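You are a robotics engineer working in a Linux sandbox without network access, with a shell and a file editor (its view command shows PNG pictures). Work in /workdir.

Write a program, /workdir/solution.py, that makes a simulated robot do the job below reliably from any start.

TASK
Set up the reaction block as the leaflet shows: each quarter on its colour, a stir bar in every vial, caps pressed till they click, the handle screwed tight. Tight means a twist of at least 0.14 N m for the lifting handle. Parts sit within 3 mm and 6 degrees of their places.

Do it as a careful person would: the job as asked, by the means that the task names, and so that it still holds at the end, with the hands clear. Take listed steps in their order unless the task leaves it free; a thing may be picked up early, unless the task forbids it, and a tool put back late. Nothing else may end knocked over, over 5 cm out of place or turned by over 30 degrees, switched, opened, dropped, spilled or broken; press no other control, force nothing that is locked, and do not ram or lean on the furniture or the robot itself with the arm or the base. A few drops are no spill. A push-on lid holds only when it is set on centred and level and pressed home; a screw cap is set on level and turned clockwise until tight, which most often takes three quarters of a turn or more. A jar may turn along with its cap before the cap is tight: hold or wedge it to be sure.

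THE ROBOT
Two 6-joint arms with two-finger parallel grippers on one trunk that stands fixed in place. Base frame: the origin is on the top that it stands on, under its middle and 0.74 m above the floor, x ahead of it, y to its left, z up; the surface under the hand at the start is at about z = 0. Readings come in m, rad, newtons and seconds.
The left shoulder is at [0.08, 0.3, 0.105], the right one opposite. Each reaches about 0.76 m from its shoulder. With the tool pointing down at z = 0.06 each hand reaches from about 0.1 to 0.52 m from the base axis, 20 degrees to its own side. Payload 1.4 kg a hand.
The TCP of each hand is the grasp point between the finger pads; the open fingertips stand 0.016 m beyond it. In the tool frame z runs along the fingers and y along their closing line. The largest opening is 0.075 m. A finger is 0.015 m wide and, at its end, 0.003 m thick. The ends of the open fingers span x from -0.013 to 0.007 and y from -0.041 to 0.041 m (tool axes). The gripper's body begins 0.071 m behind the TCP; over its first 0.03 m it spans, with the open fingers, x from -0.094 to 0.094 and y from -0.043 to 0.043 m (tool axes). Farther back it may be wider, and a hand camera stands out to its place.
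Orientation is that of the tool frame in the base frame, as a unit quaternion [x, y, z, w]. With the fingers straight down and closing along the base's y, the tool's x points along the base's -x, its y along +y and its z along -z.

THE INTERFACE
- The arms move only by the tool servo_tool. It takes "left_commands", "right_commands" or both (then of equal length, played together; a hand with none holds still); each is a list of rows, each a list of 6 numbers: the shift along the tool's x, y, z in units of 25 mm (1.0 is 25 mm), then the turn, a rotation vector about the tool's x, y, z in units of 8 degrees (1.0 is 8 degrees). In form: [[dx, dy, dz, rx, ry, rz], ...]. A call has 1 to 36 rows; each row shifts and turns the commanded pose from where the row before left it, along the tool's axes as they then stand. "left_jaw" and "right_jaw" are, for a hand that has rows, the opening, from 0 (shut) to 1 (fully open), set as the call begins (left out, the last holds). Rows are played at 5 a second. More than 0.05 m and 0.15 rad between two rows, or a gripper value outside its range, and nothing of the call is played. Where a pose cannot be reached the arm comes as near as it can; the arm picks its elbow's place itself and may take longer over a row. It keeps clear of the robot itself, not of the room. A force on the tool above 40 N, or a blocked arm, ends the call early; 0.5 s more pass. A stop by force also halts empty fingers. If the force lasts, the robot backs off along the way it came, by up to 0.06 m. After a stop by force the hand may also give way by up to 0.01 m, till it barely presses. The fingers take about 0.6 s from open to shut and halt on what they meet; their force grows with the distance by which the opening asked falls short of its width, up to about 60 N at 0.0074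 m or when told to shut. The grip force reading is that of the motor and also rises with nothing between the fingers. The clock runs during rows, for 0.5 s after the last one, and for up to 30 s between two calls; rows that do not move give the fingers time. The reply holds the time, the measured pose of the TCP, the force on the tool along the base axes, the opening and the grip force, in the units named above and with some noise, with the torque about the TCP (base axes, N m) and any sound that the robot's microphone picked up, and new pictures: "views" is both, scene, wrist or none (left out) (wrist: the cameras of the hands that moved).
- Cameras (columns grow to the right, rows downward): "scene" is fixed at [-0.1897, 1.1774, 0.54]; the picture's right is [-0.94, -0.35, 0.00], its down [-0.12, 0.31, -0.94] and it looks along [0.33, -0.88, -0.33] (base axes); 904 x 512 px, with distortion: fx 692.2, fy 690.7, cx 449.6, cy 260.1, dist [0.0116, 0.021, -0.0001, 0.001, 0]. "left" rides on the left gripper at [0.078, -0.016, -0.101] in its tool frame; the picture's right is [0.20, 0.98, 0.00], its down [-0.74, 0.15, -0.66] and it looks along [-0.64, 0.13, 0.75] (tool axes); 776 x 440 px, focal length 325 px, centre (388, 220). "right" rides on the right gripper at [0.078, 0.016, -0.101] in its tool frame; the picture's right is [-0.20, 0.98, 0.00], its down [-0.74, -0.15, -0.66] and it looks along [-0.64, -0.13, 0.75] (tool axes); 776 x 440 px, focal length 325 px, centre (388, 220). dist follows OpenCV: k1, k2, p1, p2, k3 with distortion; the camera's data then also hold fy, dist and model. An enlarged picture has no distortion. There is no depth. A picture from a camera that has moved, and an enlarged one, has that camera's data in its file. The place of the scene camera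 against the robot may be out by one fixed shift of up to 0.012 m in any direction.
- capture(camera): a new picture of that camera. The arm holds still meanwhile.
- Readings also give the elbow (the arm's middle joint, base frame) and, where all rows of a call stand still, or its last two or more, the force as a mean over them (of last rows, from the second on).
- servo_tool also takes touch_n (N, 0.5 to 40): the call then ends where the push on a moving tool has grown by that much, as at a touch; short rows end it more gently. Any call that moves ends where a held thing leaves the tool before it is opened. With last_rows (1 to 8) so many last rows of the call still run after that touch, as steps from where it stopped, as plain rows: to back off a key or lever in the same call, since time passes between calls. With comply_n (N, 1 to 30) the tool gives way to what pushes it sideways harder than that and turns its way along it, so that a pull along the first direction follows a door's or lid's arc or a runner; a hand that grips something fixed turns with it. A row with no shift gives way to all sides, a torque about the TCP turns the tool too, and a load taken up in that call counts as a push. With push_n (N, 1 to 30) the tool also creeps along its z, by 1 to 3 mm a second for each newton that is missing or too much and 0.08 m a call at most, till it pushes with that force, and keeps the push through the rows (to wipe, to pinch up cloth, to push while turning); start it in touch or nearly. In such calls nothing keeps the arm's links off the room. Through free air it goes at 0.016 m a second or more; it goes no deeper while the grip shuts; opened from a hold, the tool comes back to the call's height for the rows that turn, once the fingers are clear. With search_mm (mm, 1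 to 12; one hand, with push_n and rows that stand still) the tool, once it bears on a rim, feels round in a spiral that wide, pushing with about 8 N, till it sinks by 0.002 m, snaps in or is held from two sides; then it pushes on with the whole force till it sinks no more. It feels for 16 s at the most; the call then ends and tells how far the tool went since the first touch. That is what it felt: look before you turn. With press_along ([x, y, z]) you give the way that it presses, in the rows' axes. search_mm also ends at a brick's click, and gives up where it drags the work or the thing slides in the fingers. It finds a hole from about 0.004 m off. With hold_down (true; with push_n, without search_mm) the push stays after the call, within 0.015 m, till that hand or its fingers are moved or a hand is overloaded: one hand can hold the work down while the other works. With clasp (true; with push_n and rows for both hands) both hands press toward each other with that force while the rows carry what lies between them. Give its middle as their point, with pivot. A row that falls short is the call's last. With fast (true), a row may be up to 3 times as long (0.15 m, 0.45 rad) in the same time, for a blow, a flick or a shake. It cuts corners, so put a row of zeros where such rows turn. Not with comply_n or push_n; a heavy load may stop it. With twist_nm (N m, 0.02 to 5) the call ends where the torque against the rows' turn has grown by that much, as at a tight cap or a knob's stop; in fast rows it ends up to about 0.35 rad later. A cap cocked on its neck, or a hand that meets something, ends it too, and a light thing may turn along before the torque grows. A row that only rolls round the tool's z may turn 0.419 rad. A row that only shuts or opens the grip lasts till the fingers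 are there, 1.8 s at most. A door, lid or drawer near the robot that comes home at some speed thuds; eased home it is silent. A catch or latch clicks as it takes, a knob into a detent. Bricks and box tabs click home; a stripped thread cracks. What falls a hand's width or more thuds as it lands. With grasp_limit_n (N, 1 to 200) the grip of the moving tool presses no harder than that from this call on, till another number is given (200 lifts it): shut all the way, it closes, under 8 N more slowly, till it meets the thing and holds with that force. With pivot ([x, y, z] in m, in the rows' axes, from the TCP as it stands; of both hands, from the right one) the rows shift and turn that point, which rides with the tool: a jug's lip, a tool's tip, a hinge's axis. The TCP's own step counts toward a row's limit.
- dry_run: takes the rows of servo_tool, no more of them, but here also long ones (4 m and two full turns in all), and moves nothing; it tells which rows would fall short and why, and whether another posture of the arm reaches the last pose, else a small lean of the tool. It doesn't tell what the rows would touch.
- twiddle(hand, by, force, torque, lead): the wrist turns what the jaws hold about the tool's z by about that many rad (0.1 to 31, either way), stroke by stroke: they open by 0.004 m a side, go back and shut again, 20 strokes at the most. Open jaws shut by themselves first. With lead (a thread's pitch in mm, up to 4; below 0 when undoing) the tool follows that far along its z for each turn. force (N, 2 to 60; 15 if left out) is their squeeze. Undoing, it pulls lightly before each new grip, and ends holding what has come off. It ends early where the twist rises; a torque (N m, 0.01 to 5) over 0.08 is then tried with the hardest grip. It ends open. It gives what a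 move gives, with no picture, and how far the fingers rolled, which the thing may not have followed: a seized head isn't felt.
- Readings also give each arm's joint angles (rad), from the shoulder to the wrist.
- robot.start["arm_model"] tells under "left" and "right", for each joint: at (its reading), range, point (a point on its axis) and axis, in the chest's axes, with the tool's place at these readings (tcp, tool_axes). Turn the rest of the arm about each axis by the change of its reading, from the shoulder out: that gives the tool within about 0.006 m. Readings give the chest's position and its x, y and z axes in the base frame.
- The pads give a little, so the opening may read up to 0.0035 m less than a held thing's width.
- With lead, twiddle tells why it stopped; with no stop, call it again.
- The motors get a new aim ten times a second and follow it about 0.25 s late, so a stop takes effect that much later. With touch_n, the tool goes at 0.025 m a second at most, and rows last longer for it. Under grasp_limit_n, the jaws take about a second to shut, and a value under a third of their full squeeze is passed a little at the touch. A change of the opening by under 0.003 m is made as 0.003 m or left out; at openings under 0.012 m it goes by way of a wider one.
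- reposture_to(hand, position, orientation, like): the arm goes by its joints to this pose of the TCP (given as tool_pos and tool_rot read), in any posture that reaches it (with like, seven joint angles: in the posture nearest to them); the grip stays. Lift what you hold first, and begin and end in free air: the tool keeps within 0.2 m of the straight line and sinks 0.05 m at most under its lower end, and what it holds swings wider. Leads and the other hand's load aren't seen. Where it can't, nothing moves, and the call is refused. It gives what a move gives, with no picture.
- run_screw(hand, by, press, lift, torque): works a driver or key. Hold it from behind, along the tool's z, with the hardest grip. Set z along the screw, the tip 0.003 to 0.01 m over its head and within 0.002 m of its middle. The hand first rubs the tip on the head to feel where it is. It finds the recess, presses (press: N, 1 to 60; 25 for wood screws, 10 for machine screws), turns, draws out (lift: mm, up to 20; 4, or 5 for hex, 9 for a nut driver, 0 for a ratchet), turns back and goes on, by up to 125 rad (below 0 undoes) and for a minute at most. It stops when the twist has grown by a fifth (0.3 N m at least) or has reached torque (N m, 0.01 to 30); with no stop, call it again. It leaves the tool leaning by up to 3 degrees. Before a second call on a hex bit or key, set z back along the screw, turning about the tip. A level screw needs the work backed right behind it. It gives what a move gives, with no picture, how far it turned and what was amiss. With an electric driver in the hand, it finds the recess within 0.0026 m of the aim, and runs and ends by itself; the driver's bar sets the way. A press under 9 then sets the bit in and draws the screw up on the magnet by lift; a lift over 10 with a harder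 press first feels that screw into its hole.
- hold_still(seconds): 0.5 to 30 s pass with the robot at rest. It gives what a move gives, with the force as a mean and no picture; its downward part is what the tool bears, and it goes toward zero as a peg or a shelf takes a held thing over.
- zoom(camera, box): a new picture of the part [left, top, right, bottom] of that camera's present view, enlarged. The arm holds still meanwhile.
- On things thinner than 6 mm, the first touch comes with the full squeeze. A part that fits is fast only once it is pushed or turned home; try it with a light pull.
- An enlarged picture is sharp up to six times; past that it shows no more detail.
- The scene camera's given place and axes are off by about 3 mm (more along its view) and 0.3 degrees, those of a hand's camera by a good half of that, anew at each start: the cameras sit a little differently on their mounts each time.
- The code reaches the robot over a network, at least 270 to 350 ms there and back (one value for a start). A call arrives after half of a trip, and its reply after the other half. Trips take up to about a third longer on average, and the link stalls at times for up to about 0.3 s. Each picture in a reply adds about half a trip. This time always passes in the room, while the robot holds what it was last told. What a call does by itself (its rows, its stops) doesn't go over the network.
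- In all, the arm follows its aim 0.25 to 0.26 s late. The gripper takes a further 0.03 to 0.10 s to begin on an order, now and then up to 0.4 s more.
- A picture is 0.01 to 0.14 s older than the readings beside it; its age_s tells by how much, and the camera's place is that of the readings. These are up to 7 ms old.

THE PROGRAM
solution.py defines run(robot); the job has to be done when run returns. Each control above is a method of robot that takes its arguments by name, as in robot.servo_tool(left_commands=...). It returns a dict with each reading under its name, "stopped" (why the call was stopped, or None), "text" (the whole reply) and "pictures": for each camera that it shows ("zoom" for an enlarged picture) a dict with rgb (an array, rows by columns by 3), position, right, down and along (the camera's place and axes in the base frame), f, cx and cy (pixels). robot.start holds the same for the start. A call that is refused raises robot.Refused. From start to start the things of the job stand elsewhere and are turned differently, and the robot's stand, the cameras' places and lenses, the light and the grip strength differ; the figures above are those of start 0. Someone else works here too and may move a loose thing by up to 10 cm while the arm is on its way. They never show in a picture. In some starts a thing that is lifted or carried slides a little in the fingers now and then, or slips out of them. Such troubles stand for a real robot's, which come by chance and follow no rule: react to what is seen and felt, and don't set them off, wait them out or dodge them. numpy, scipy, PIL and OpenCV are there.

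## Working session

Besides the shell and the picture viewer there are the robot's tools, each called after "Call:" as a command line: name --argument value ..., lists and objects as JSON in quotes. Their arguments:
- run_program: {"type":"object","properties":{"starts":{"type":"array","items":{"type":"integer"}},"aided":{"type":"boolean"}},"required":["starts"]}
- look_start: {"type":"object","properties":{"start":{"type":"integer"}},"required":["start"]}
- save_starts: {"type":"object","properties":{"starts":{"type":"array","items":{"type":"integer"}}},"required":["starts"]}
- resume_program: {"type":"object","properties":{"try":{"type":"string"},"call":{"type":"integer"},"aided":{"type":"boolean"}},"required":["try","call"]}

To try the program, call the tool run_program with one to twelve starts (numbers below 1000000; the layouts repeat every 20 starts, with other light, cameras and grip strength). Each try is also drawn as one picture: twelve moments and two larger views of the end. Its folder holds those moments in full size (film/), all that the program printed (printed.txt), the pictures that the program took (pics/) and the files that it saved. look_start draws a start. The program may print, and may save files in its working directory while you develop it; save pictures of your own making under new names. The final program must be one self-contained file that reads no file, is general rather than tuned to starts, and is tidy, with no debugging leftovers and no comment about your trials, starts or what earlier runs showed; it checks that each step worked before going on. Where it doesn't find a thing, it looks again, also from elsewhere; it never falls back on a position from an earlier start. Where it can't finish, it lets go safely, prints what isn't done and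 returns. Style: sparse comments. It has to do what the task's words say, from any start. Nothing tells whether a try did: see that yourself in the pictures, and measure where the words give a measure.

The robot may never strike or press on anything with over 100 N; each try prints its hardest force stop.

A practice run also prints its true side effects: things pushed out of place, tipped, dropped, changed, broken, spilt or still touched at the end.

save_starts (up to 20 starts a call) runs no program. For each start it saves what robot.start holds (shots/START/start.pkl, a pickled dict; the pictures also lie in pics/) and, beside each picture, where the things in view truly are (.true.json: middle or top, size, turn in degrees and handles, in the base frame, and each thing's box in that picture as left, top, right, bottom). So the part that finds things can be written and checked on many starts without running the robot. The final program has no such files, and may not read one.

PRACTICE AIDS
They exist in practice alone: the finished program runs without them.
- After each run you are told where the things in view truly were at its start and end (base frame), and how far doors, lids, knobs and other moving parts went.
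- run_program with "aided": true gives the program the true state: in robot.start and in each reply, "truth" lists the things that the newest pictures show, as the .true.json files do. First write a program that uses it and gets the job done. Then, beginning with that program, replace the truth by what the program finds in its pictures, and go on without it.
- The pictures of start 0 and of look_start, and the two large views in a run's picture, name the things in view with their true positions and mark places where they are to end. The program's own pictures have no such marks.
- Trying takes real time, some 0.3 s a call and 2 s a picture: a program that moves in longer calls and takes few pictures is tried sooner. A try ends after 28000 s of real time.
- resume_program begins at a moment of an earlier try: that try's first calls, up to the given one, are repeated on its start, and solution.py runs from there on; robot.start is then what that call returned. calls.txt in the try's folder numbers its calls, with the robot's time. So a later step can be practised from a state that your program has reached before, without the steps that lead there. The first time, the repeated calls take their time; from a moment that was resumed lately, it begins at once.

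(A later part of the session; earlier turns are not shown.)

```bash
cd /workdir && ls && cat build.sh && wc -l src/*.py dev/*.py && cat dev/resume.txt; cat dev/x_run.py
```

```text
__pycache__
build.sh
dev
devlib.py
ed.py
layouts.txt
mont.py
old
pics
rec.py
runs
shots
solution.py
src
start0
view
#!/bin/bash
# build.sh EXTRA... : concatenates src/[a-z]_*.py and the extras into solution.py
cd /workdir; cat src/[a-z]_*.py "$@" > solution.py; python3 -m py_compile solution.py && wc -l solution.py
   137 src/a_kin.py
   276 src/b_shapes.py
    77 src/c_view.py
   148 src/d_fit.py
    54 src/dbg.py
   208 src/e_arm.py
   130 src/f_room.py
   249 src/g_find.py
   147 src/h_cell.py
   200 src/i_plan.py
   418 src/j_job.py
    21 dev/cal1.py
    23 dev/cal2.py
    35 dev/common.py
    18 dev/cover.py
    13 dev/crops.py
    29 dev/data.py
    17 dev/dims.py
    83 dev/dims2.py
    16 dev/dims3.py
    22 dev/find1.py
    15 dev/find2.py
    12 dev/green.py
    62 dev/holder_dims.py
    19 dev/joints.py
    31 dev/joints2.py
    20 dev/joints3.py
    22 dev/joints4.py
    18 dev/lead.py
    14 dev/lead2.py
    10 dev/level.py
    10 dev/mosaic.py
    11 dev/near.py
    25 dev/plan1.py
     7 dev/plan2.py
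    13 dev/show1.py
     9 dev/state.py
    15 dev/vial1.py
    23 dev/x_run.py
    29 dev/x_settle.py
     7 dev/x_survey.py
  2693 total
def dev_work(c,order):
    c.prepare()
    for name in order:
        seats=c.steps[name];done=[]
        while True:
            todo=[s for s in seats if s.part is None and s not in done and s.below.part is not None][:9]
            if not todo or len(done)>=order[name]: break
            checkpoint(c)
            s=todo[-1] if order[name]==1 and name=='quarters' else hardest(c,todo);done.append(s)
            try: c.fill(s)
            except Trouble as t:
                log('GIVEUP',name,t)
                for a in c.arms:
                    if a.held: c.release(a)
    for a in c.arms: c.park(a)
def run(robot):
    robot=Recorder(robot);R=open('/workdir/dev/resume.txt').read().split()
    try:
        if R:
            c=_U(open(R[0],'rb')).load();robot.n=int(R[0][-8:-4]);c.prepare=lambda:None;globals()['checkpoint']=lambda job:None
        else: c=Job(robot)
        dev_work(c,{'quarters':1,'lifting handle':1,'vials':1,'stir bars':1,'caps':1,'temperature probe':1});log('DONE')
    except Exception: log(traceback.format_exc());print('FAILED')
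```

```bash
cd /workdir && cat src/j_job.py
```

```text
class Moved(Trouble):
    pass


SEATED_DOUBT = doubts(0.0006, 0.3 * DEG, 0.7 * DEG, 0.0003)


class Watch(Cell):
    """Keeps track of the parts: on the table, in the hand and on the holder."""

    def near(self, point, reach):
        return [p for p in self.parts if not isinstance(p.shape, Leaflet) and norm(p.middle - point) < reach + p.shape.bound]

    def stack(self):
        return [self.stirrer] + [p for p in self.parts if p.seat]

    def places(self, centre=None, reach=9):
        P = FLOOR_GRID + 0.003 * EZ
        P = P[(P[:, 0] > 0.09) & (radius(P - (0 if centre is None else centre)) < reach)]
        return P[self.distance(P[:, None] + 0.01 * EZ, [p for p in self.parts[2:] if not p.seat], -1) > 0.004]

    def take_stock(self, views):
        places = self.places()
        for shape in self.shapes:
            missing = shape.count - sum(p.shape is shape for p in self.parts)
            if missing:
                self.parts += detect(shape, views, [p for p in self.parts if not isinstance(p.shape, Leaflet)], places)[:missing]

    def inspect(self, arm, part, earlier=()):
        """Measures a part that is at rest, and the hand against it."""
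        view, before = self.look(arm, part.middle + barrel(part.shape.bound + 0.015, [-0.01 * EZ, 0.01 * EZ])), part.T
        others = [p for p in self.near(part.middle, 0.12) if p is not part]
        for reach in (0.005, 0.01):
            part.T = before
            part.doubt = part.resting_doubt()
            view.update()
            adjust([*earlier, view], [part], others, reach, (0.0006, 0.12 * DEG))
            log('inspect', type(part.shape).__name__, part.match, part.points, change(before, part.T) * 1e3, tr(part))
            shot(view, 'inspect')
            if part.match > 0.45:
                arm.align(view)
                return view
        part.T = before
        self.seek(arm, part)
        raise Moved("a part was not where it had been")

    def seek(self, arm, part):
        views = [self.look(arm)]
        self.parts.remove(part)
        for more in (None, 0, 1):
            if more is not None:
                q, eyes = self.viewpoints(arm, part.middle, (0.24, 0.28), 0.025, 0.11)
                if not len(q):
                    break
                self.travel(arm, q[(norm(eyes[:, None] - [v.eye for v in views]).min(1).clip(0, 0.1) - 0.02 * norm(q - arm.angles)).argmax()])
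                views.append(self.look(arm))
            found = detect(part.shape, views, self.near(part.middle, 0.3), self.places(part.middle, 0.14))
            log('seek', [(p.middle, p.score, p.match) for p in found])
            if found and more is not None:
                part.T = found[0].T
                self.parts.append(part)
                return

    def doubt_grip(self, part, loose=1):
        tool, sway = part.holder.tool, part.shape.sway * loose
        doubt = np.diag(np.array([0.002 * loose, 0.001, 0.003 * loose, sway / 2, sway, sway / 2]) ** 2)
        part.doubt = moved_doubt(doubt, tool[:3, :3], part.T[:3, 3] - put(tool, 0.008 * EZ))

    def register(self, arm, seat, reach, part=None, wide=False):
        """Measures the hand's camera against what is on the holder, and with that a part in the hand or just put there."""
        size = 0.08 if wide or seat.below.part is self.stirrer else 0.04
        top = put(seat.T, seat.entry * EZ)
        points = np.vstack([(put(self.stirrer.T, RIM * EZ) if size > 0.05 else top) + barrel(size, [0 * EZ]), put(part.T, skin(part.shape))])
        view = self.look(arm, points)
        marks = [p for p in self.stack() if p is not part and not isinstance(p.shape, Bar)]
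        before = {p: p.local for p in [*marks, part]}
        if part.holder:
            self.doubt_grip(part)
        adjust([view], [*marks, part], (), reach, (reach * 0.7, 0.4 * DEG))
        shot(view, 'register')
        count = sum(p.points for p in marks)
        match = sum(p.match * p.points for p in marks) / (count + 10)
        log('register', match, count, 'part', part.match, part.points, change(before[part], part.local) * 1e3, 'cam', change(arm.tool, view.tool) * 1e3, tr(part, seat.below.part))
        if match < 0.4:
            for p, local in before.items():
                p.local = local
            self.follow_holder(arm)
            raise Moved("the holder was not where it had been")
        arm.align(view)
        return view

    def follow_holder(self, arm):
        view, centre = self.look(arm), self.stirrer.T
        taken = {p.shape.paint: p for p in self.stack() if isinstance(p.shape, Quarter)}
        steps = grid(np.arange(-0.12, 0.121, 0.004), np.arange(-0.12, 0.121, 0.004), [0])
        poses = (centre @ pose(steps)[:, None] @ pose(R=about(2, np.arange(-40, 41, 4) * DEG))).reshape(-1, 4, 4)
        score = np.zeros(len(poses))
        for colour in QUADRANT:
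            inner, outer = Quarter(colour).stencil() if colour in taken else (spots(0.009, 0, 8), spots(0.017, 0, 8))
            outer = spots(0.011, Quarter.height - 0.002, 6) if colour in taken else outer
            like = likeness(view.smooth, colour) * (hsv(view.smooth)[..., 2] > 0.25)
            for P, weight in ((inner[::1 + len(inner) // 12], 1), (outer, -0.5)):
                uv = view.pixel(put(poses @ quadrant(colour), P))
                score += weight * (view.pick(like, uv) * view.open_at(uv)).mean(1)
        stack = self.stack()
        marks = [p for p in stack if not isinstance(p.shape, Bar)]
        before = {p: p.T for p in stack}
        for p in stack:
            p.T = poses[score.argmax()] @ inv(centre) @ p.T
        cam = view.cam
        adjust([view], marks, [arm.held] if arm.held else [], 0.006, (0.006, 2 * DEG))
        match = sum(p.match * p.points for p in marks) / (sum(p.points for p in marks) + 10)
        shot(view, 'follow')
        T = cam @ inv(view.cam) @ self.stirrer.T
        T = pose(put(T, RIM * EZ) * [1, 1, 0] + centre[2, 3] * EZ, about(2, yaw_of(T)))
        log('follow holder', score.max(), match, change(centre, T) * 1e3)
        for p in stack:
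            p.T = (T @ inv(centre) if match > 0.4 else np.eye(4)) @ before[p]


class Job(Watch):
    def prepare(self):
        self.survey()
        self.find_stirrer()
        self.learn_arms()
        self.parts.append(find_leaflet(self.views, self.stirrer) or Part(Leaflet(), pose(self.stirrer.T[:3, 3] + 0.14 * EX)))
        self.steps = leaflet_steps(self.stirrer)
        shapes = dict.fromkeys(seat.shape for seats in self.steps.values() for seat in seats)
        self.shapes = sorted(shapes, key=lambda shape: (shape.paint == "label", isinstance(shape, (Probe, Bar))))
        self.take_stock(self.views)
        self.level = level_map(self.views, [p for p in self.parts if p.shape.paint != "label" and p is not self.parts[1]])
        for part in self.parts:
            if isinstance(part.shape, (Probe, Handle)):
                self.fixtures.append(Part(Post(0.006, 0.03 if isinstance(part.shape, Probe) else 0.014), pose(part.T[:3, 3])))
            log(type(part.shape).__name__, part.middle * 1e3, np.degrees(tilt_of(part.T)))
        self.ground = 0.012

    def take(self, part, move):
        arm, grip, shape = move.arm, move.grip, part.shape
        arm.drift, start, twist = np.zeros(6), part.T, inv(part.T) @ move.source
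        grasp = lambda back: shifted(part.T @ twist @ grip.T, (part.T @ twist)[:3, :3] @ grip.back * back)
        views = [self.inspect(arm, part)] if self.approach(arm, grasp(HOVER), part.middle, grip.opening) else []
        self.travel(arm, inverse(arm.base, grasp(HOVER)), grip.opening)
        self.inspect(arm, part, views)
        if norm(put(start, shape.middle) - part.middle) > 0.012:
            raise Moved("a part had shifted")
        part.failed.append((arm, grasp(0)))
        arm.glide(grasp(0.022))
        arm.settle(grasp(0.022), within=0.001)
        arm.glide(grasp(0), 0.008, free=False)
        miss = arm.miss(grasp(0), np.zeros(3))
        if 0.0012 < norm(miss) < 0.004:
            arm.glide(grasp(0), free=False)
        log('at grasp', miss * 1e3, arm.miss(grasp(0), np.zeros(3)) * 1e3, arm.wrench)
        if norm(arm.miss(grasp(0), np.zeros(3))) < 0.004:
            arm.grip(0, grasp_limit_n=shape.squeeze)
            log('gap', arm.gap, grip.width)
        if not -0.0045 < arm.gap - grip.width < 0.003:
            arm.grip(grip.opening)
            arm.glide(grasp(HOVER))
            raise Trouble("the grip failed")
        part.failed.pop()
        part.T = arm.tool @ inv(grip.T)
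        part.hand_to(arm)
        arm.held, arm.held_gap, arm.used = part, arm.gap, grip
        arm.glide(shifted(arm.tool, 0.036 * (part.T[:3, 2] if isinstance(shape, Probe) else EZ)))

    def recover(self, arm):
        part, arm.held = arm.held, None
        part.hand_to(None)
        log('LOST', type(part.shape).__name__, part.middle * 1e3)
        self.seek(arm, part)
        log('TRUTH', REC.truth(part))

    def release(self, arm):
        part, grip = arm.held, arm.used
        arm.grip(grip.opening)
        back = arm.tool[:3, :3] @ grip.T[:3, :3].T @ grip.back
        part.hand_to(None)
        arm.held = None
        arm.glide(shifted(arm.tool, back * HOVER))

    def holding(self, arm, station):
        """The best pose for the part in the hand at that station."""
        cost, poses = rate(self, arm, arm.held, station, [arm.used])
        if not np.isfinite(cost[0]):
            raise Trouble("the place is out of reach with this grip")
        return poses[0]

    def put_down(self, arm, station):
        part, T = arm.held, self.holding(arm, station)
        self.travel(arm, inverse(arm.base, shifted(T, station.rise * EZ) @ inv(part.local)))
        view = self.look(arm, put(part.T, skin(part.shape) * 1.3))
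        self.doubt_grip(part)
        adjust([view], [part], (), 0.005)
        shot(view, 'in hand')
        arm.glide(shifted(T, 0.008 * EZ) @ inv(part.local))
        for depth in (0.003, 0.006, 0.009):
            goal = shifted(T, -depth * EZ) @ inv(part.local)
            arm.glide(goal, 0.004, free=False)
            log('put down', depth, arm.miss(goal, np.zeros(3)) * 1e3, arm.wrench)
            if arm.miss(goal, np.zeros(3))[2] > 0.003:
                break
        arm.relax()
        self.release(arm)

    def line_up(self, arm, seat):
        """Brings the part in the hand over its seat. Returns the tool's pose for each height of the part above that."""
        part, station = arm.held, seat.station()
        spin = inv(seat.T) @ (self.first_stroke(arm, station) if isinstance(seat.shape, Handle) else self.holding(arm, station))
        over = lambda height: shifted(seat.T @ spin, height * EZ) @ inv(part.local)
        if self.approach(arm, over(station.rise), put(self.stirrer.T, RIM * EZ)):
            self.register(arm, seat, 0.006, part, True)
        self.travel(arm, inverse(arm.base, over(station.rise)))
        for k, height in enumerate([station.rise] + [seat.entry + 0.004] * 3):
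            arm.settle(over(height), part.local[:3, 3], 0.0012)
            before = arm.miss(over(height), part.local[:3, 3])
            self.register(arm, seat, 0.002 if k else 0.004, part)
            miss = arm.miss(over(height), part.local[:3, 3])
            log('line up', k, miss * 1e3, np.degrees(change(arm.tool, over(height))[3:]))
            if k and norm(miss - before) < 0.001:
                break
        arm.settle(over(height), part.local[:3, 3], 0.0005)
        return over

    def sink(self, arm, over, height, push=0):
        """Lowers the part to that height, and stirs it about if it catches. Returns the height that it has got to."""
        reached = lambda: arm.miss(over(0), arm.held.local[:3, 3])[2]
        arm.glide(over(height), 0.005, free=False, push=push)
        for size in (0.0015, 0.003):
            log('sink', height, arm.miss(over(0), arm.held.local[:3, 3]) * 1e3, arm.wrench)
            if reached() > height + 0.0035:
                ring = heading(np.arange(13) * np.pi / 4) * size * ramp(np.arange(13), 12, 9)[:, None]
                path = inverse(arm.base, np.array([shifted(over(reached()), d) for d in ring]))
                arm.follow(path, 0.004, free=False, push=min((reached() - height) / 0.003, 2.5))
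            else:
                break
        return reached()

    def insert(self, arm, seat):
        part, over = arm.held, self.line_up(arm, seat)
        shape, clicked = part.shape, False
        if isinstance(shape, Cap):
            self.sink(arm, over, seat.entry - 0.001)
            clicked = self.press(arm, over, part.local[:3, 3], 16)
        elif isinstance(shape, Handle):
            self.screw(arm, over, seat)
        elif isinstance(shape, Bar):
            arm.glide(over(0))
            arm.settle(over(0), part.local[:3, 3], 0.0005)
            log('bar over', arm.miss(over(0), part.local[:3, 3]) * 1e3)
        else:
            height, first = self.sink(arm, over, seat.entry - 0.008), seat.entry - 0.003
            if height < first and arm.used.early < height - 0.001:
                height = self.sink(arm, over, arm.used.early, 0.7)
            if height > min(first, shape.fall):
                arm.glide(over(seat.entry + 0.006), free=False)
                raise Trouble("a part did not go in")
            arm.relax()
        self.release(arm)
        part.T = shifted(part.T, (seat.T - part.T)[2, 3] * EZ)
        if isinstance(shape, Bar):
            self.verify_bar(arm, seat, part)
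        else:
            self.verify(arm, seat, part)
        if isinstance(shape, Cap) and not clicked:
            self.thumb(arm, seat, part)
        part.seat, seat.part = seat, part
        part.doubt = doubts(0.0005, 1.5 * DEG, 1e-4, 0.0003) if isinstance(shape, (Vial, Cap, Probe)) else SEATED_DOUBT

    def verify(self, arm, seat, part):
        part.doubt = doubts(0.002, 3 * DEG, part.shape.spin, 0.004)
        self.register(arm, seat, 0.004, part)
        off = inv(seat.T) @ part.T
        log('verify', off[:3, 3] * 1e3, np.degrees([tilt_of(off), yaw_of(off)]), part.match, REC.truth(part))
        if isinstance(part.shape, (Ring, Quarter)) and (off[2, 3] > 0.002 or tilt_of(off) > 3 * DEG):
            raise Trouble("a part sits askew")

    def verify_bar(self, arm, seat, part):
        vial = seat.below.part
        floor = put(vial.T, 0.005 * EZ)
        part.T = pose(floor)
        q, eyes = self.viewpoints(arm, floor, (0.24, 0.28), 0.02, ahead=14 * DEG)
        disc, blockers = floor + np.vstack([spots(0.004, 0, 4), spots(0.008, 0, 8)]), [(p.shape, p.T) for p in self.stack()[1:] if p.shape is not part.shape]
        best = np.argsort(0.02 * norm(q - arm.angles) - unit(eyes - floor)[:, 2])[:40]
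        k = max(best, key=lambda k: 1 - hidden(disc, eyes[k], blockers).mean() - 0.05 * norm(q[k] - arm.angles))
        self.travel(arm, q[k])
        view = self.look(arm, floor + barrel(0.03, [0 * EZ, 0.06 * EZ]))
        adjust([view], [p for p in self.stack() if not isinstance(p.shape, Bar)], (), 0.003, (0.002, 0.4 * DEG))
        view.traces = []
        log('bar', hidden(disc, view.eye, blockers).mean(), np.degrees(np.arccos(unit(view.eye - floor)[2])), view.pixel(floor), view.f, REC.truth(part))
        shot(view, 'bar')
        dump('bar', (view.smooth, view.free, view.cam, view.f, view.centre, vial.T, [(type(s).__name__, s.paint, T) for s, T in blockers]))

    def press(self, arm, over, point, most):
        """Bears straight down, harder and harder, and steers against the hand's sliding aside. Tells if something clicked."""
        height = lambda: arm.miss(over(0), point)[2]
        steer, clicked = np.zeros(6), False
        for force in (f for f in (2, 4, 7, 10, 13, 16, 20, 24, 28, 32) if f <= most):
            q = inverse(arm.base, over(height()))
            arm.bear(arm.motor_angles(q), arm.give(q, force * DOWN, point) + force * steer)
            steer += 0.6 * (inverse(arm.base, over(height())) - arm.angles) / max(force, 6)
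            clicked = "click" in arm.heard
            log('press', force, arm.miss(over(0), point) * 1e3, np.degrees(change(over(0), arm.tool)[3:]), arm.wrench, arm.gap, clicked, arm.strain * 1e3)
            if clicked or height() < -0.005:
                break
        arm.relax()
        return clicked

    def thumb(self, arm, seat, cap):
        """Presses the cap with the tips of the shut fingers."""
        R = arm.tool[:3, :3]
        tip = np.array([0.001 - 0.006 * np.clip(R[2, 0] / 0.1, -1, 1), 0, 0.016])
        top = put(cap.T, Cap.height * EZ)
        over = lambda height: pose(top + height * EZ - R @ tip, R)
        arm.grip(0, grasp_limit_n=10)
        arm.glide(over(0.015))
        arm.settle(over(0.004), tip)
        arm.glide(over(0), 0.004, free=False)
        clicked = self.press(arm, lambda height: over(height - 0.005), tip, 32)
        arm.glide(shifted(over(0), -0.03 * R[:, 2]), free=False)
        self.verify(arm, seat, cap)

    def strokes(self, arm, T, local):
        """Tool poses that turn the handle clockwise, over the widest range that is free."""
        angles = np.arange(180, -181, -5) * DEG
        tools = T @ pose(R=about(2, angles)) @ inv(local)
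        q = inverse(arm.base, tools)
        good = (arm.leeway(q) > 0.04) & (abs(q[:, 4]) < 0.7)
        good[good] = self.clearance(arm, q[good], arm.used.opening, skip=[arm.held]) > 0.004
        runs = [list(run) for ok, run in itertools.groupby(range(len(q)), good.__getitem__) if ok]
        return angles[min(runs, key=lambda run: abs(np.array(run) - 36).min())] if runs else angles[36:37]

    def first_stroke(self, arm, station):
        T = self.holding(arm, station)
        angles = self.strokes(arm, T, arm.held.local)
        station.poses = T @ pose(R=about(2, angles[angles < 61 * DEG][:6]))
        return self.holding(arm, station)

    def screw(self, arm, over, seat):
        local, grip = arm.held.local, arm.used
        if self.sink(arm, over, seat.entry - 0.008) > seat.entry - 0.003:
            arm.glide(over(seat.entry + 0.006), free=False)
            raise Trouble("the handle missed its stud")
        T = over(0) @ local
        angles = self.strokes(arm, T, local)
        turned = lambda: yaw_of(inv(T) @ arm.held.T)
        path = lambda angles: inverse(arm.base, shifted(T, 0.002 * EZ) @ pose(R=about(2, angles)) @ inv(local))
        stroke = angles[angles < 1e-3][:28]
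        log('strokes', np.degrees(angles[[0, -1]]), arm.held.T[:3, 3] * 1e3)
        total = 0
        while total < 50:
            arm.follow(path(stroke), 0.025, free=False, push=1, twist_nm=0.2)
            total += stroke[0] - turned()
            log('stroke', total / 2 / np.pi, (arm.held.T - T)[:3, 3] * 1e3, np.degrees(turned() - stroke[-1]), arm.wrench, arm.gap, arm.stopped)
            if (arm.stopped or turned() - stroke[-1] > 1 * DEG) and self.tighten(arm, turned):
                return
            arm.grip(grip.opening)
            stroke = angles[max(0, abs(angles).argmin() - 8):][:28]
            arm.follow(path(np.linspace(turned(), stroke[0], 20)))
            arm.grip(0, grasp_limit_n=Handle.squeeze)
        raise Trouble("the handle did not get tight")

    def tighten(self, arm, turned):
        """Twists the handle a few times with well over the torque asked for. Tells whether it stands that."""
        for k in range(5):
            before = turned()
            arm.bear(arm.q, arm.give(arm.angles, 0.36 * CLOCKWISE, put(arm.held.local, 0.06 * EZ)))
            log('tighten', np.degrees(before - turned()), arm.wrench)
            if k and before - turned() < 0.3 * DEG:
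                arm.relax()
                return True
        return False

    def fill(self, seat):
        for attempt in range(6):
            try:
                arm = next((a for a in self.arms if a.held), None)
                if arm:
                    self.insert(arm, seat)
                    return
                parts = [p for p in self.parts if p.shape is seat.shape and not p.seat]
                if not parts:
                    if attempt > 3:
                        break
                    self.survey()
                    self.take_stock(self.views)
                    attempt = 3
                    if not [p for p in self.parts if p.shape is seat.shape and not p.seat]:
                        break
                    continue
                goal = seat.station()
                part, move = plan(self, parts, goal)
                log('PLAN', type(seat.shape).__name__, seat.shape.paint, move.cost, move.arm.name, part.middle * 1e3, 'tilt', np.degrees(np.arccos(-move.grip.T[2, 2])),
                    'relay' if move.station is not goal else '', move.station.poses[0][:3, 3] * 1e3)
                if not np.isfinite(move.cost):
                    raise Trouble("no way to reach it")
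                self.take(part, move)
                if move.station is goal:
                    self.insert(move.arm, seat)
                    return
                self.put_down(move.arm, move.station)
            except Slipped:
                self.recover(next(a for a in self.arms if a.held))
            except Trouble as trouble:
                log('TROUBLE', trouble)
        raise Trouble("a part could not be seated")

    def work(self):
        self.prepare()
        for name, seats in self.steps.items():
            while any(s.part is None for s in seats):
                checkpoint(self)
                self.fill(hardest(self, [s for s in seats if s.part is None]))
        for arm in self.arms:
            self.park(arm)
```

```bash
cd /workdir && cat src/a_kin.py src/b_shapes.py src/c_view.py
```

```text
import functools
import itertools

import cv2
import numpy as np
from scipy.optimize import least_squares
from scipy.spatial.transform import Rotation

DEG = np.pi / 180
EX, EY, EZ = np.eye(3)

# Arm joints: azimuth, shoulder, elbow, wrist pitch, wrist yaw, roll.
SHOULDER = (0.02, 0.1051)
UPPER, FORE, WRIST, TOOL = 0.264, (0.245, 0.06), 0.074, np.array([0.044, 0, 0.1663])
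LOW = np.array([-2.5, -1.2, 0.72, -1.5, -1.45, -2.05])
HIGH = np.array([2.5, 2.0, 3.0, 1.536, 1.45, 2.05])
TOOL_AXES = np.array([[0.0, 0, 1], [0, 1, 0], [-1, 0, 0]])


def unit(v):
    return v / np.maximum(np.linalg.norm(v, axis=-1, keepdims=True), 1e-12)


def norm(v):
    return np.linalg.norm(v, axis=-1)


def wrap(a):
    return (a + np.pi) % (2 * np.pi) - np.pi


def grid(*axes):
    return np.stack(np.meshgrid(*axes, indexing="ij"), -1).reshape(-1, len(axes)).astype(float)


def turn(v):
    return cv2.Rodrigues(np.asarray(v, float))[0]


def turn_of(R):
    return Rotation.from_matrix(R).as_rotvec()


def about(axis, angle):
    c, s = np.cos(angle), np.sin(angle)
    i, j = (axis + 1) % 3, (axis + 2) % 3
    R = np.zeros(np.shape(angle) + (3, 3))
    R[..., axis, axis] = 1
    R[..., i, i] = R[..., j, j] = c
    R[..., j, i], R[..., i, j] = s, -s
    return R


def pose(p=(0, 0, 0), R=np.eye(3)):
    T = np.zeros(np.broadcast_shapes(np.shape(p)[:-1], np.shape(R)[:-2]) + (4, 4))
    T[..., :3, :3], T[..., :3, 3], T[..., 3, 3] = R, p, 1
    return T


def spins(step, span=360):
    return pose(R=about(2, np.arange(0, span, step) * DEG))


def inv(T):
    return np.linalg.inv(T)


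def put(T, P):
    return P @ np.swapaxes(T[..., :3, :3], -1, -2) + (T[..., None, :3, 3] if T.ndim > 2 else T[:3, 3])


def shifted(T, d):
    T = T.copy()
    T[..., :3, 3] += d
    return T


def nudged(T, x):
    return pose(T[:3, 3] + x[:3], turn(x[3:]) @ T[:3, :3])


def change(A, B):
    return np.r_[B[:3, 3] - A[:3, 3], turn_of(B[:3, :3] @ A[:3, :3].T)]


def yaw_of(T):
    return np.arctan2(T[1, 0], T[0, 0])


def tilt_of(T):
    return np.arccos(np.clip(T[2, 2], -1, 1))


def heading(a):
    return np.stack([np.cos(a), np.sin(a), 0 * a], -1)


def links(base, q):
    """Poses of upper arm, forearm, wrist link and tool for joint angles q (..., 6)."""
    q = np.asarray(q, float)
    Z = about(2, q[..., 0])
    upper = pose(base + Z @ [SHOULDER[0], 0, SHOULDER[1]], Z @ about(1, q[..., 1]))
    fore = upper @ pose([0, 0, UPPER], about(1, q[..., 2] - np.pi / 2))
    wrist = fore @ pose([FORE[0], 0, FORE[1]], about(1, q[..., 3]))
    hand = wrist @ pose([WRIST, 0, 0], about(2, q[..., 4]) @ about(0, q[..., 5]))
    return upper, fore, wrist, hand @ pose(TOOL_AXES @ TOOL, TOOL_AXES)


def forward(base, q):
    return links(base, q)[3]


def inverse(base, T):
    W = T[..., :3, 3] - T[..., :3, :3] @ TOOL - base
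    azimuth = np.arctan2(W[..., 1], W[..., 0])
    M = about(2, -azimuth) @ T[..., :3, :3] @ TOOL_AXES.T
    pitch = np.arctan2(-M[..., 2, 0], M[..., 0, 0])
    r = np.hypot(W[..., 0], W[..., 1]) - SHOULDER[0] - WRIST * np.cos(pitch)
    h = W[..., 2] - SHOULDER[1] + WRIST * np.sin(pitch)
    fore = np.hypot(*FORE)
    bend = np.arccos(np.clip((r * r + h * h - UPPER ** 2 - fore ** 2) / (2 * UPPER * fore), -1, 1))
    shoulder = np.arctan2(r, h) - np.arctan2(fore * np.sin(bend), UPPER + fore * np.cos(bend))
    elbow = bend + np.arctan2(FORE[1], FORE[0])
    return np.stack([azimuth, shoulder, elbow, wrap(pitch - shoulder - elbow + np.pi / 2),
                     np.arcsin(np.clip(M[..., 1, 0], -1, 1)), np.arctan2(-M[..., 1, 2], M[..., 1, 1])], -1)


def leeway(q):
    return np.minimum(q - LOW, HIGH - q).min(-1)


def aimed(base, p, tilt=0.0, roll=0.0, side=0.0):
    """Tool pose at p, leaning away from the arm's base by tilt and to its left by side."""
    Z = about(2, np.arctan2(p[1] - base[1], p[0] - base[0]))
    return pose(p, Z @ about(1, -tilt) @ about(0, side) @ np.diag([-1.0, 1, -1]) @ about(2, roll))




def radius(P):
    return np.hypot(P[..., 0], P[..., 1])


def tube(P, inner, outer, low, high):
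    r = radius(P)
    d = np.maximum(r - outer, np.maximum(low - P[..., 2], P[..., 2] - high))
    return np.maximum(d, inner - r) if inner else d


def block(P, low, high):
    return np.maximum(np.subtract(low, P), P - high).max(-1)


def circle(r, z, n, face, paint, centre=(0, 0), start=0.0, span=2 * np.pi):
    """An edge: points, tangents, the way (outward, upward) in which its face lies, and that face's paint."""
    a = start + (np.arange(n) + 0.5) * span / n
    return heading(a) * r + [*centre, z], heading(a + np.pi / 2), heading(a) * face[0] + EZ * face[1], paint


def line(a, b, n, face, paint):
    a, b = np.array(a, float), np.array(b, float)
    return a + (b - a) * np.linspace(0.08, 0.92, n)[:, None], np.tile(unit(b - a), (n, 1)), np.tile(face, (n, 1)), paint


def flanks(eye, r, low, high, n, paint):
    a, half = np.arctan2(eye[1], eye[0]), np.arccos(min(1.0, r / max(radius(eye), 1e-6)))
    return [line(d * r + low * EZ, d * r + high * EZ, n, -d, paint) for d in heading(np.array([a - half, a + half]))]


INWARD, OUTWARD, UPWARD, DOWNWARD = (-1, 0), (1, 0), (0, 1), (0, -1)
QUADRANT = {"yellow": 0, "green": np.pi / 2, "blue": np.pi, "red": -np.pi / 2}
PLATE, FLOOR, RIM, POST, STUD = 0.066, 0.072, 0.084, 0.106, 0.118
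PITCH_CIRCLE = 0.037


def spots(r, z, n):
    return circle(r, z, n, INWARD, None)[0]


class Shape:
    """Lean and spin say how far a resting part may be off its guess, and sway how far it may turn in the fingers.
    Drop is the height of its painted body, and fall that from which it may be left to slide into its seat."""
    opaque, symmetric, paint, lean, spin, sway, count = True, True, "steel", 4 * DEG, 1e-4, 1.2 * DEG, 1
    outer, height, drop, fall, squeeze, least = 0.0, 0.0, 0.0, 0.0, 25, 0.85

    def __init__(self, paint=None):
        self.paint = paint or self.paint
        self.middle = EZ * self.height / 2
        self.bound = np.hypot(self.outer, self.height / 2)

    def stencil(self):
        """Points of the top face, and points just beside it."""
        return spots(self.outer * 0.6, self.height - 0.002, 8), spots(self.outer + 0.005, self.height - 0.002, 12)

    def hides(self, P):
        return self.distance(P) < -0.0002


class Leaflet(Shape):
    """A board that leans back along x, with the origin in the middle of its foot."""
    outer, height = 0.33, 0.28

    def distance(self, P):
        return np.maximum(block(P, (0, -0.215, -0.1), (0.2, 0.215, self.height)), 0.48 * P[..., 2] - 0.877 * P[..., 0])


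class Stirrer(Shape):
    outer, height, symmetric = 0.15, STUD, False

    def edges(self, eye):
        dots = [circle(0.013, FLOOR, 28, INWARD, c, 0.036 * heading(a + np.pi / 4)[:2]) for c, a in QUADRANT.items()]
        return dots + [circle(0.062, RIM - 0.002, 40, OUTWARD, "steel"), circle(0.066, RIM - 0.0003, 40, INWARD, "steel"),
                       circle(0.008, POST - 0.001, 12, INWARD, "steel"), circle(0.002, STUD, 8, INWARD, "steel"),
                       *flanks(eye, 0.008, FLOOR + 0.012, POST, 6, "steel")]

    def distance(self, P):
        rim = np.maximum(tube(P, 0.062, 0.066, PLATE, RIM), (P[..., 2] - RIM + 0.064 - radius(P)) * 0.707)
        ribs = np.maximum(tube(P, 0, 0.062, PLATE, FLOOR + 0.008), np.minimum(abs(P[..., 0]), abs(P[..., 1])) - 0.0015)
        return np.minimum.reduce([block(P, (-0.125, -0.08, -0.1), (0.081, 0.08, 0.056)), tube(P, 0, 0.077, 0.05, PLATE),
                                  tube(P, 0, 0.066, 0.05, FLOOR), rim, ribs, tube(P, 0, 0.008, FLOOR, POST), tube(P, 0, 0.003, POST, STUD)])


class Ring(Shape):
    inner, outer, height, paint = 0.0666, 0.075, 0.028, "white"
    drop, fall, sway, squeeze = height, 0.012, 5 * DEG, 50

    def stencil(self):
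        return spots(0.071, self.height, 24), np.vstack([spots(0.059, self.height, 16), spots(0.083, self.height, 16)])

    def edges(self, eye):
        return [circle(self.outer, 0.0275, 48, INWARD, "white"), circle(self.outer, 0.001, 48, UPWARD, "white"),
                circle(self.inner, 0.026, 48, OUTWARD, "white"), circle(self.inner, 0.0017, 48, UPWARD, "white"),
                *flanks(eye, self.outer, 0, self.height, 4, "white")]

    def distance(self, P):
        return np.maximum(tube(P, self.inner, self.outer, 0, self.height), (P[..., 2] - 0.026 + self.inner - radius(P)) * 0.707)


class Quarter(Shape):
    """Its origin lies under the vial hole, its x points away from the holder's axis."""
    outer, height, symmetric = 0.044, 0.034, False
    arc, flat, nose, bore, depth = 0.0609, 0.0019, 0.0095, 0.01425, 0.0285
    socket, drop, lean, spin = np.array([0.0061, -0.0298]), height, 6 * DEG, 8 * DEG
    fall, sway, squeeze = 0.009, 5 * DEG, 45

    def stencil(self):
        P = grid(np.arange(-0.036, 0.037, 0.006), np.arange(-0.051, 0.052, 0.006), [self.height])
        d = self.outline(P)
        return P[(d < -0.002) & (radius(P) > self.bore + 0.002)][::2], P[(d > 0.002) & (d < 0.007)][::2]

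    def outline(self, P):
        Q = P + EX * PITCH_CIRCLE
        return np.maximum.reduce([radius(Q) - self.arc, self.nose - Q[..., 0], self.flat - (Q[..., 0] - abs(Q[..., 1])) * 0.7071])

    def corners(self):
        far, near = np.sqrt(self.arc ** 2 - self.flat ** 2), self.nose * np.sqrt(2) - self.flat
        P = np.array([[near, self.flat, 0], [far, self.flat, 0], [self.flat, far, 0], [self.flat, near, 0]])
        return P @ about(2, np.pi / 4) - EX * PITCH_CIRCLE

    def edges(self, eye):
        C, top, half, paint = self.corners() + EZ * 0.0003, EZ * 0.0333, np.pi / 4 - np.arcsin(self.flat / self.arc), self.paint
        out = [circle(self.arc, z, 14, face, paint, (-PITCH_CIRCLE, 0), -half, 2 * half) for z, face in ((0.0003, UPWARD), (0.0336, INWARD))]
        out += [circle(self.bore, 0.0325, 24, OUTWARD, paint)]
        for i, j, n in ((0, 1, 10), (2, 3, 10), (3, 0, 3)):
            out += [line(C[i], C[j], n, EZ, paint), line(C[i] + top, C[j] + top, n, np.cross(EZ, unit(C[j] - C[i])), paint)]
        out += [line(c, c + top, 5, -unit(c), paint) for c in C]
        if paint == "red":
            out += [circle(0.0025, 0.0325, 10, OUTWARD, paint, self.socket)]
        return out

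    def distance(self, P):
        body = np.maximum.reduce([self.outline(P), -P[..., 2], P[..., 2] - 0.0336])
        r = np.minimum(radius(P) - self.bore, radius(P[..., :2] - self.socket) - 0.0025 if self.paint == "red" else 1)
        hole = np.minimum(r, (r + 0.0325 - P[..., 2]) * 0.707)
        return np.maximum(body, -np.maximum(hole, self.height - self.depth - P[..., 2]))


class Handle(Shape):
    outer, height, shaft, neck, paint = 0.014, 0.074, 0.007, 0.055, "black"
    drop, squeeze = height - neck, 35

    def edges(self, eye):
        return [circle(0.0118, 0.073, 20, INWARD, "black"), circle(0.013, self.neck, 24, UPWARD, "black"),
                circle(self.shaft, 0, 20, UPWARD, "steel"), circle(self.shaft, 0.0126, 20, UPWARD, "steel"),
                *flanks(eye, 0.0135, self.neck, self.height, 5, "black"), *flanks(eye, self.shaft, 0, self.neck, 14, "steel")]

    def distance(self, P):
        return np.minimum(tube(P, 0, self.shaft, 0, self.height), tube(P, 0, 0.0132, self.neck, 0.073))


class Probe(Shape):
    outer, height, rod, neck, paint = 0.0065, 0.1, 0.002, 0.0768, "orange"
    drop, fall = height - neck, 0.012

    def edges(self, eye):
        return [circle(self.outer, 0.098, 16, INWARD, "orange"), circle(self.outer, self.neck, 16, UPWARD, "orange"),
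                *flanks(eye, self.outer, self.neck, self.height, 8, "orange"), *flanks(eye, self.rod, 0, self.neck, 18, "steel")]

    def distance(self, P):
        return np.minimum(tube(P, 0, self.rod, 0, self.height), tube(P, 0, self.outer, self.neck, 0.098))


class Vial(Shape):
    outer, height, label, opaque, paint = 0.013, 0.062, (0.039, 0.049), False, "label"
    count, lean, fall = 4, 1.5 * DEG, 0.017

    def edges(self, eye):
        return [circle(0.0133, self.label[0], 28, UPWARD, "band"), circle(0.0133, self.label[1], 28, DOWNWARD, "band"),
                circle(self.outer, self.height, 20, INWARD, "glass"), circle(0.012, 0, 20, INWARD, "glass"),
                *flanks(eye, 0.0133, *self.label, 4, "band"), *flanks(eye, self.outer, 0, self.height, 12, "glass")]

    def distance(self, P):
        return tube(P, 0, self.outer, 0, self.height)

    def hides(self, P):
        return tube(P, 0.0115, 0.013, self.label[0] + 0.002, self.label[1] - 0.0003) < 0


class Cap(Shape):
    outer, height, paint = 0.0169, 0.012, "orange"
    count, lean, drop, squeeze = 4, 10 * DEG, height, 30

    def edges(self, eye):
        return [circle(self.outer, 0.0108, 28, INWARD, "orange"), circle(self.outer, 0.0003, 28, UPWARD, "orange"),
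                *flanks(eye, self.outer, 0, self.height, 3, "orange")]

    def distance(self, P):
        return np.maximum(tube(P, 0, self.outer, 0, self.height), (radius(P) - self.outer + P[..., 2] - 0.0108) * 0.707)


class Bar(Shape):
    """A short rod along y, with the origin in its middle."""
    outer, thick, symmetric, paint = 0.009, 0.0035, False, "label"
    count, lean, spin, drop, squeeze, least = 4, 2 * DEG, 10 * DEG, 0.002, 12, 1.36

    def stencil(self):
        return grid([0], np.linspace(-0.006, 0.006, 4), [0.001]), spots(1, 0, 12) * [0.008, 0.0135, 0]

    def edges(self, eye):
        R = about(0, -np.pi / 2)
        rod = [circle(0.0022, -self.outer, 10, UPWARD, "label"), circle(0.0022, self.outer, 10, DOWNWARD, "label"),
               *flanks(eye @ R, 0.0034, -0.007, 0.007, 8, "label")]
        return [(P @ R.T, along @ R.T, face @ R.T, paint) for P, along, face, paint in rod]

    def distance(self, P):
        return tube(P[..., [2, 0, 1]], 0, self.thick, -self.outer, self.outer)


class Post(Shape):
    def __init__(self, outer, height):
        self.outer, self.height = outer, height
        super().__init__()

    def distance(self, P):
        return tube(P, 0, self.outer, 0, self.height)


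def doubts(shift, lean, spin=None, rise=None):
    return np.diag(np.array([shift, shift, rise or shift, lean, lean, spin or lean]) ** 2)


def moved_doubt(doubt, axes, offset):
    """A doubt given along these axes, as it is in the room's axes at a point that far off."""
    A = np.kron(np.eye(2), axes)
    A[:3, 3:] = np.cross(axes.T, offset).T
    return A @ doubt @ A.T


class Part:
    """A thing with its pose: in the room, or in the frame of the tool that holds it."""

    def __init__(self, shape, T, doubt=None):
        self.shape, self.holder, self.local, self.seat = shape, None, T, None
        self.doubt, self.failed, self.gripped = self.resting_doubt() if doubt is None else doubt, [], None

    def resting_doubt(self):
        lean, spin = (self.shape.lean, self.shape.spin) if self.T[2, 2] > 0.5 else (3 * DEG, 8 * DEG)
        return moved_doubt(doubts(0.004, lean, spin), np.eye(3), self.T[:3, 3] - self.middle)

    @property
    def T(self):
        return self.holder.tool @ self.local if self.holder else self.local

    @T.setter
    def T(self, T):
        self.local = inv(self.holder.tool) @ T if self.holder else T

    @property
    def middle(self):
        return put(self.T, self.shape.middle)

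    def pose_in(self, view):
        return view.tool @ self.local if self.holder is view.arm else self.T

    def nudge(self, x):
        self.T = nudged(self.T, x)

    def strayed(self):
        """How far a part in the hand has moved since it was gripped."""
        return change(self.holder.tool @ self.gripped, self.T) if self.holder else np.zeros(6)

    def shunned(self, arms, grips, poses):
        """Added costs for grips like those that failed on this part."""
        tools = poses @ np.array([g.T for _ in arms for g in grips])
        same = lambda arm: np.repeat([a is arm for a in arms], len(grips))
        return sum(1.5 * same(arm) * ramp(norm((tools - T)[:, :3].reshape(-1, 12)), 0.7, 0.2) for arm, T in self.failed)

    def hand_to(self, arm):
        T, self.holder = self.T, arm
        self.T = T
        self.gripped = self.local


FINGER = np.array([[0.016, -0.005, 0.0035], [-0.010, -0.027, 0.0086], [-0.032, -0.046, 0.016],
                   [-0.046, -0.060, 0.023], [-0.057, -0.094, 0.027], [-0.072, -0.094, 0.027]])
FINGER_EDGE = 0.007


def finger_slices(gap):
    """Corners of both fingers, level by level, in the tool frame: (2, levels, 4, 3)."""
    return np.array([[[[x, side * (gap / 2 + t), z] for x in (FINGER_EDGE, back) for t in (0, thick)]
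                      for z, back, thick in FINGER] for side in (-1, 1)])


class View:
    def __init__(self, picture, arm):
        self.arm, self.joints, self.gap = arm, arm.joints(), arm.gap
        self.f, self.centre = picture["f"], np.array([picture["cx"], picture["cy"]]) - 0.5
        self.size = np.array(picture["rgb"].shape[1::-1])
        balanced = picture["rgb"][..., :3].astype(np.float32) * arm.balance
        self.smooth = np.clip(cv2.GaussianBlur(balanced, (0, 0), 0.7) + 0.5, 0, 255).astype(np.uint8)
        self.update()
        self.free = self.unmasked()

    def update(self):
        self.place(self.arm.true_pose(self.joints) @ self.arm.lens)

    def place(self, cam):
        self.cam, self.eye, self.back, self.tool = cam, cam[:3, 3], inv(cam), cam @ inv(self.arm.lens)

    def nudge(self, x):
        self.place(nudged(self.cam, x))

    def pixel(self, P):
        Q = put(self.back, P)
        return self.centre + self.f * Q[..., :2] / np.maximum(Q[..., 2:], 0.005)

    def ray(self, uv):
        d = (np.asarray(uv, float) - self.centre) / self.f
        return unit(np.concatenate([d, np.ones(d.shape[:-1] + (1,))], -1) @ self.cam[:3, :3].T)

    def at_height(self, uv, z):
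        d = self.ray(uv)
        return self.eye + d * (z - self.eye[2]) / np.minimum(d[..., 2:], -0.02)

    def inside(self, uv, border=2):
        return ((uv > border) & (uv < self.size - 1 - border)).all(-1)

    def cover(self, bodies):
        """The pixels that these convex bodies take up."""
        mask = np.zeros(self.smooth.shape[:2], np.uint8)
        for P in bodies:
            P = P[put(self.back, P)[:, 2] > 0.005]
            if len(P):
                cv2.fillConvexPoly(mask, cv2.convexHull(np.round(np.clip(self.pixel(P), -9000, 9000)).astype(np.int32)), 1)
        k = 2 * int(self.f * 0.006) + 1
        return cv2.dilate(mask, np.ones((k, k), np.uint8)) > 0

    def unmasked(self):
        body = grid((-0.09, 0.009), (-0.045, 0.045), (-0.07, -0.088))
        fingers = [f[k:k + 2].reshape(-1, 3) for f in finger_slices(self.gap) for k in range(len(f) - 1)]
        return ~self.cover(put(self.tool, P) for P in fingers + [body])

    def pick(self, image, uv):
        i = np.clip(uv + 0.5, 0, self.size - 1).astype(int)
        return image[i[..., 1], i[..., 0]]

    def open_at(self, uv):
        return self.inside(uv) & self.pick(self.free, uv)

    def sample(self, uv, image=None):
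        image = self.smooth if image is None else image
        flat = np.clip(uv.reshape(-1, 2), 0, self.size - 1.001)
        i = flat.astype(int)
        a, b = (flat - i).T.reshape((2, -1) + (1,) * (image.ndim - 2))
        x, y = i.T
        out = (image[y, x] * (1 - a) + image[y, x + 1] * a) * (1 - b) + (image[y + 1, x] * (1 - a) + image[y + 1, x + 1] * a) * b
        return out.reshape(uv.shape[:-1] + image.shape[2:])
```

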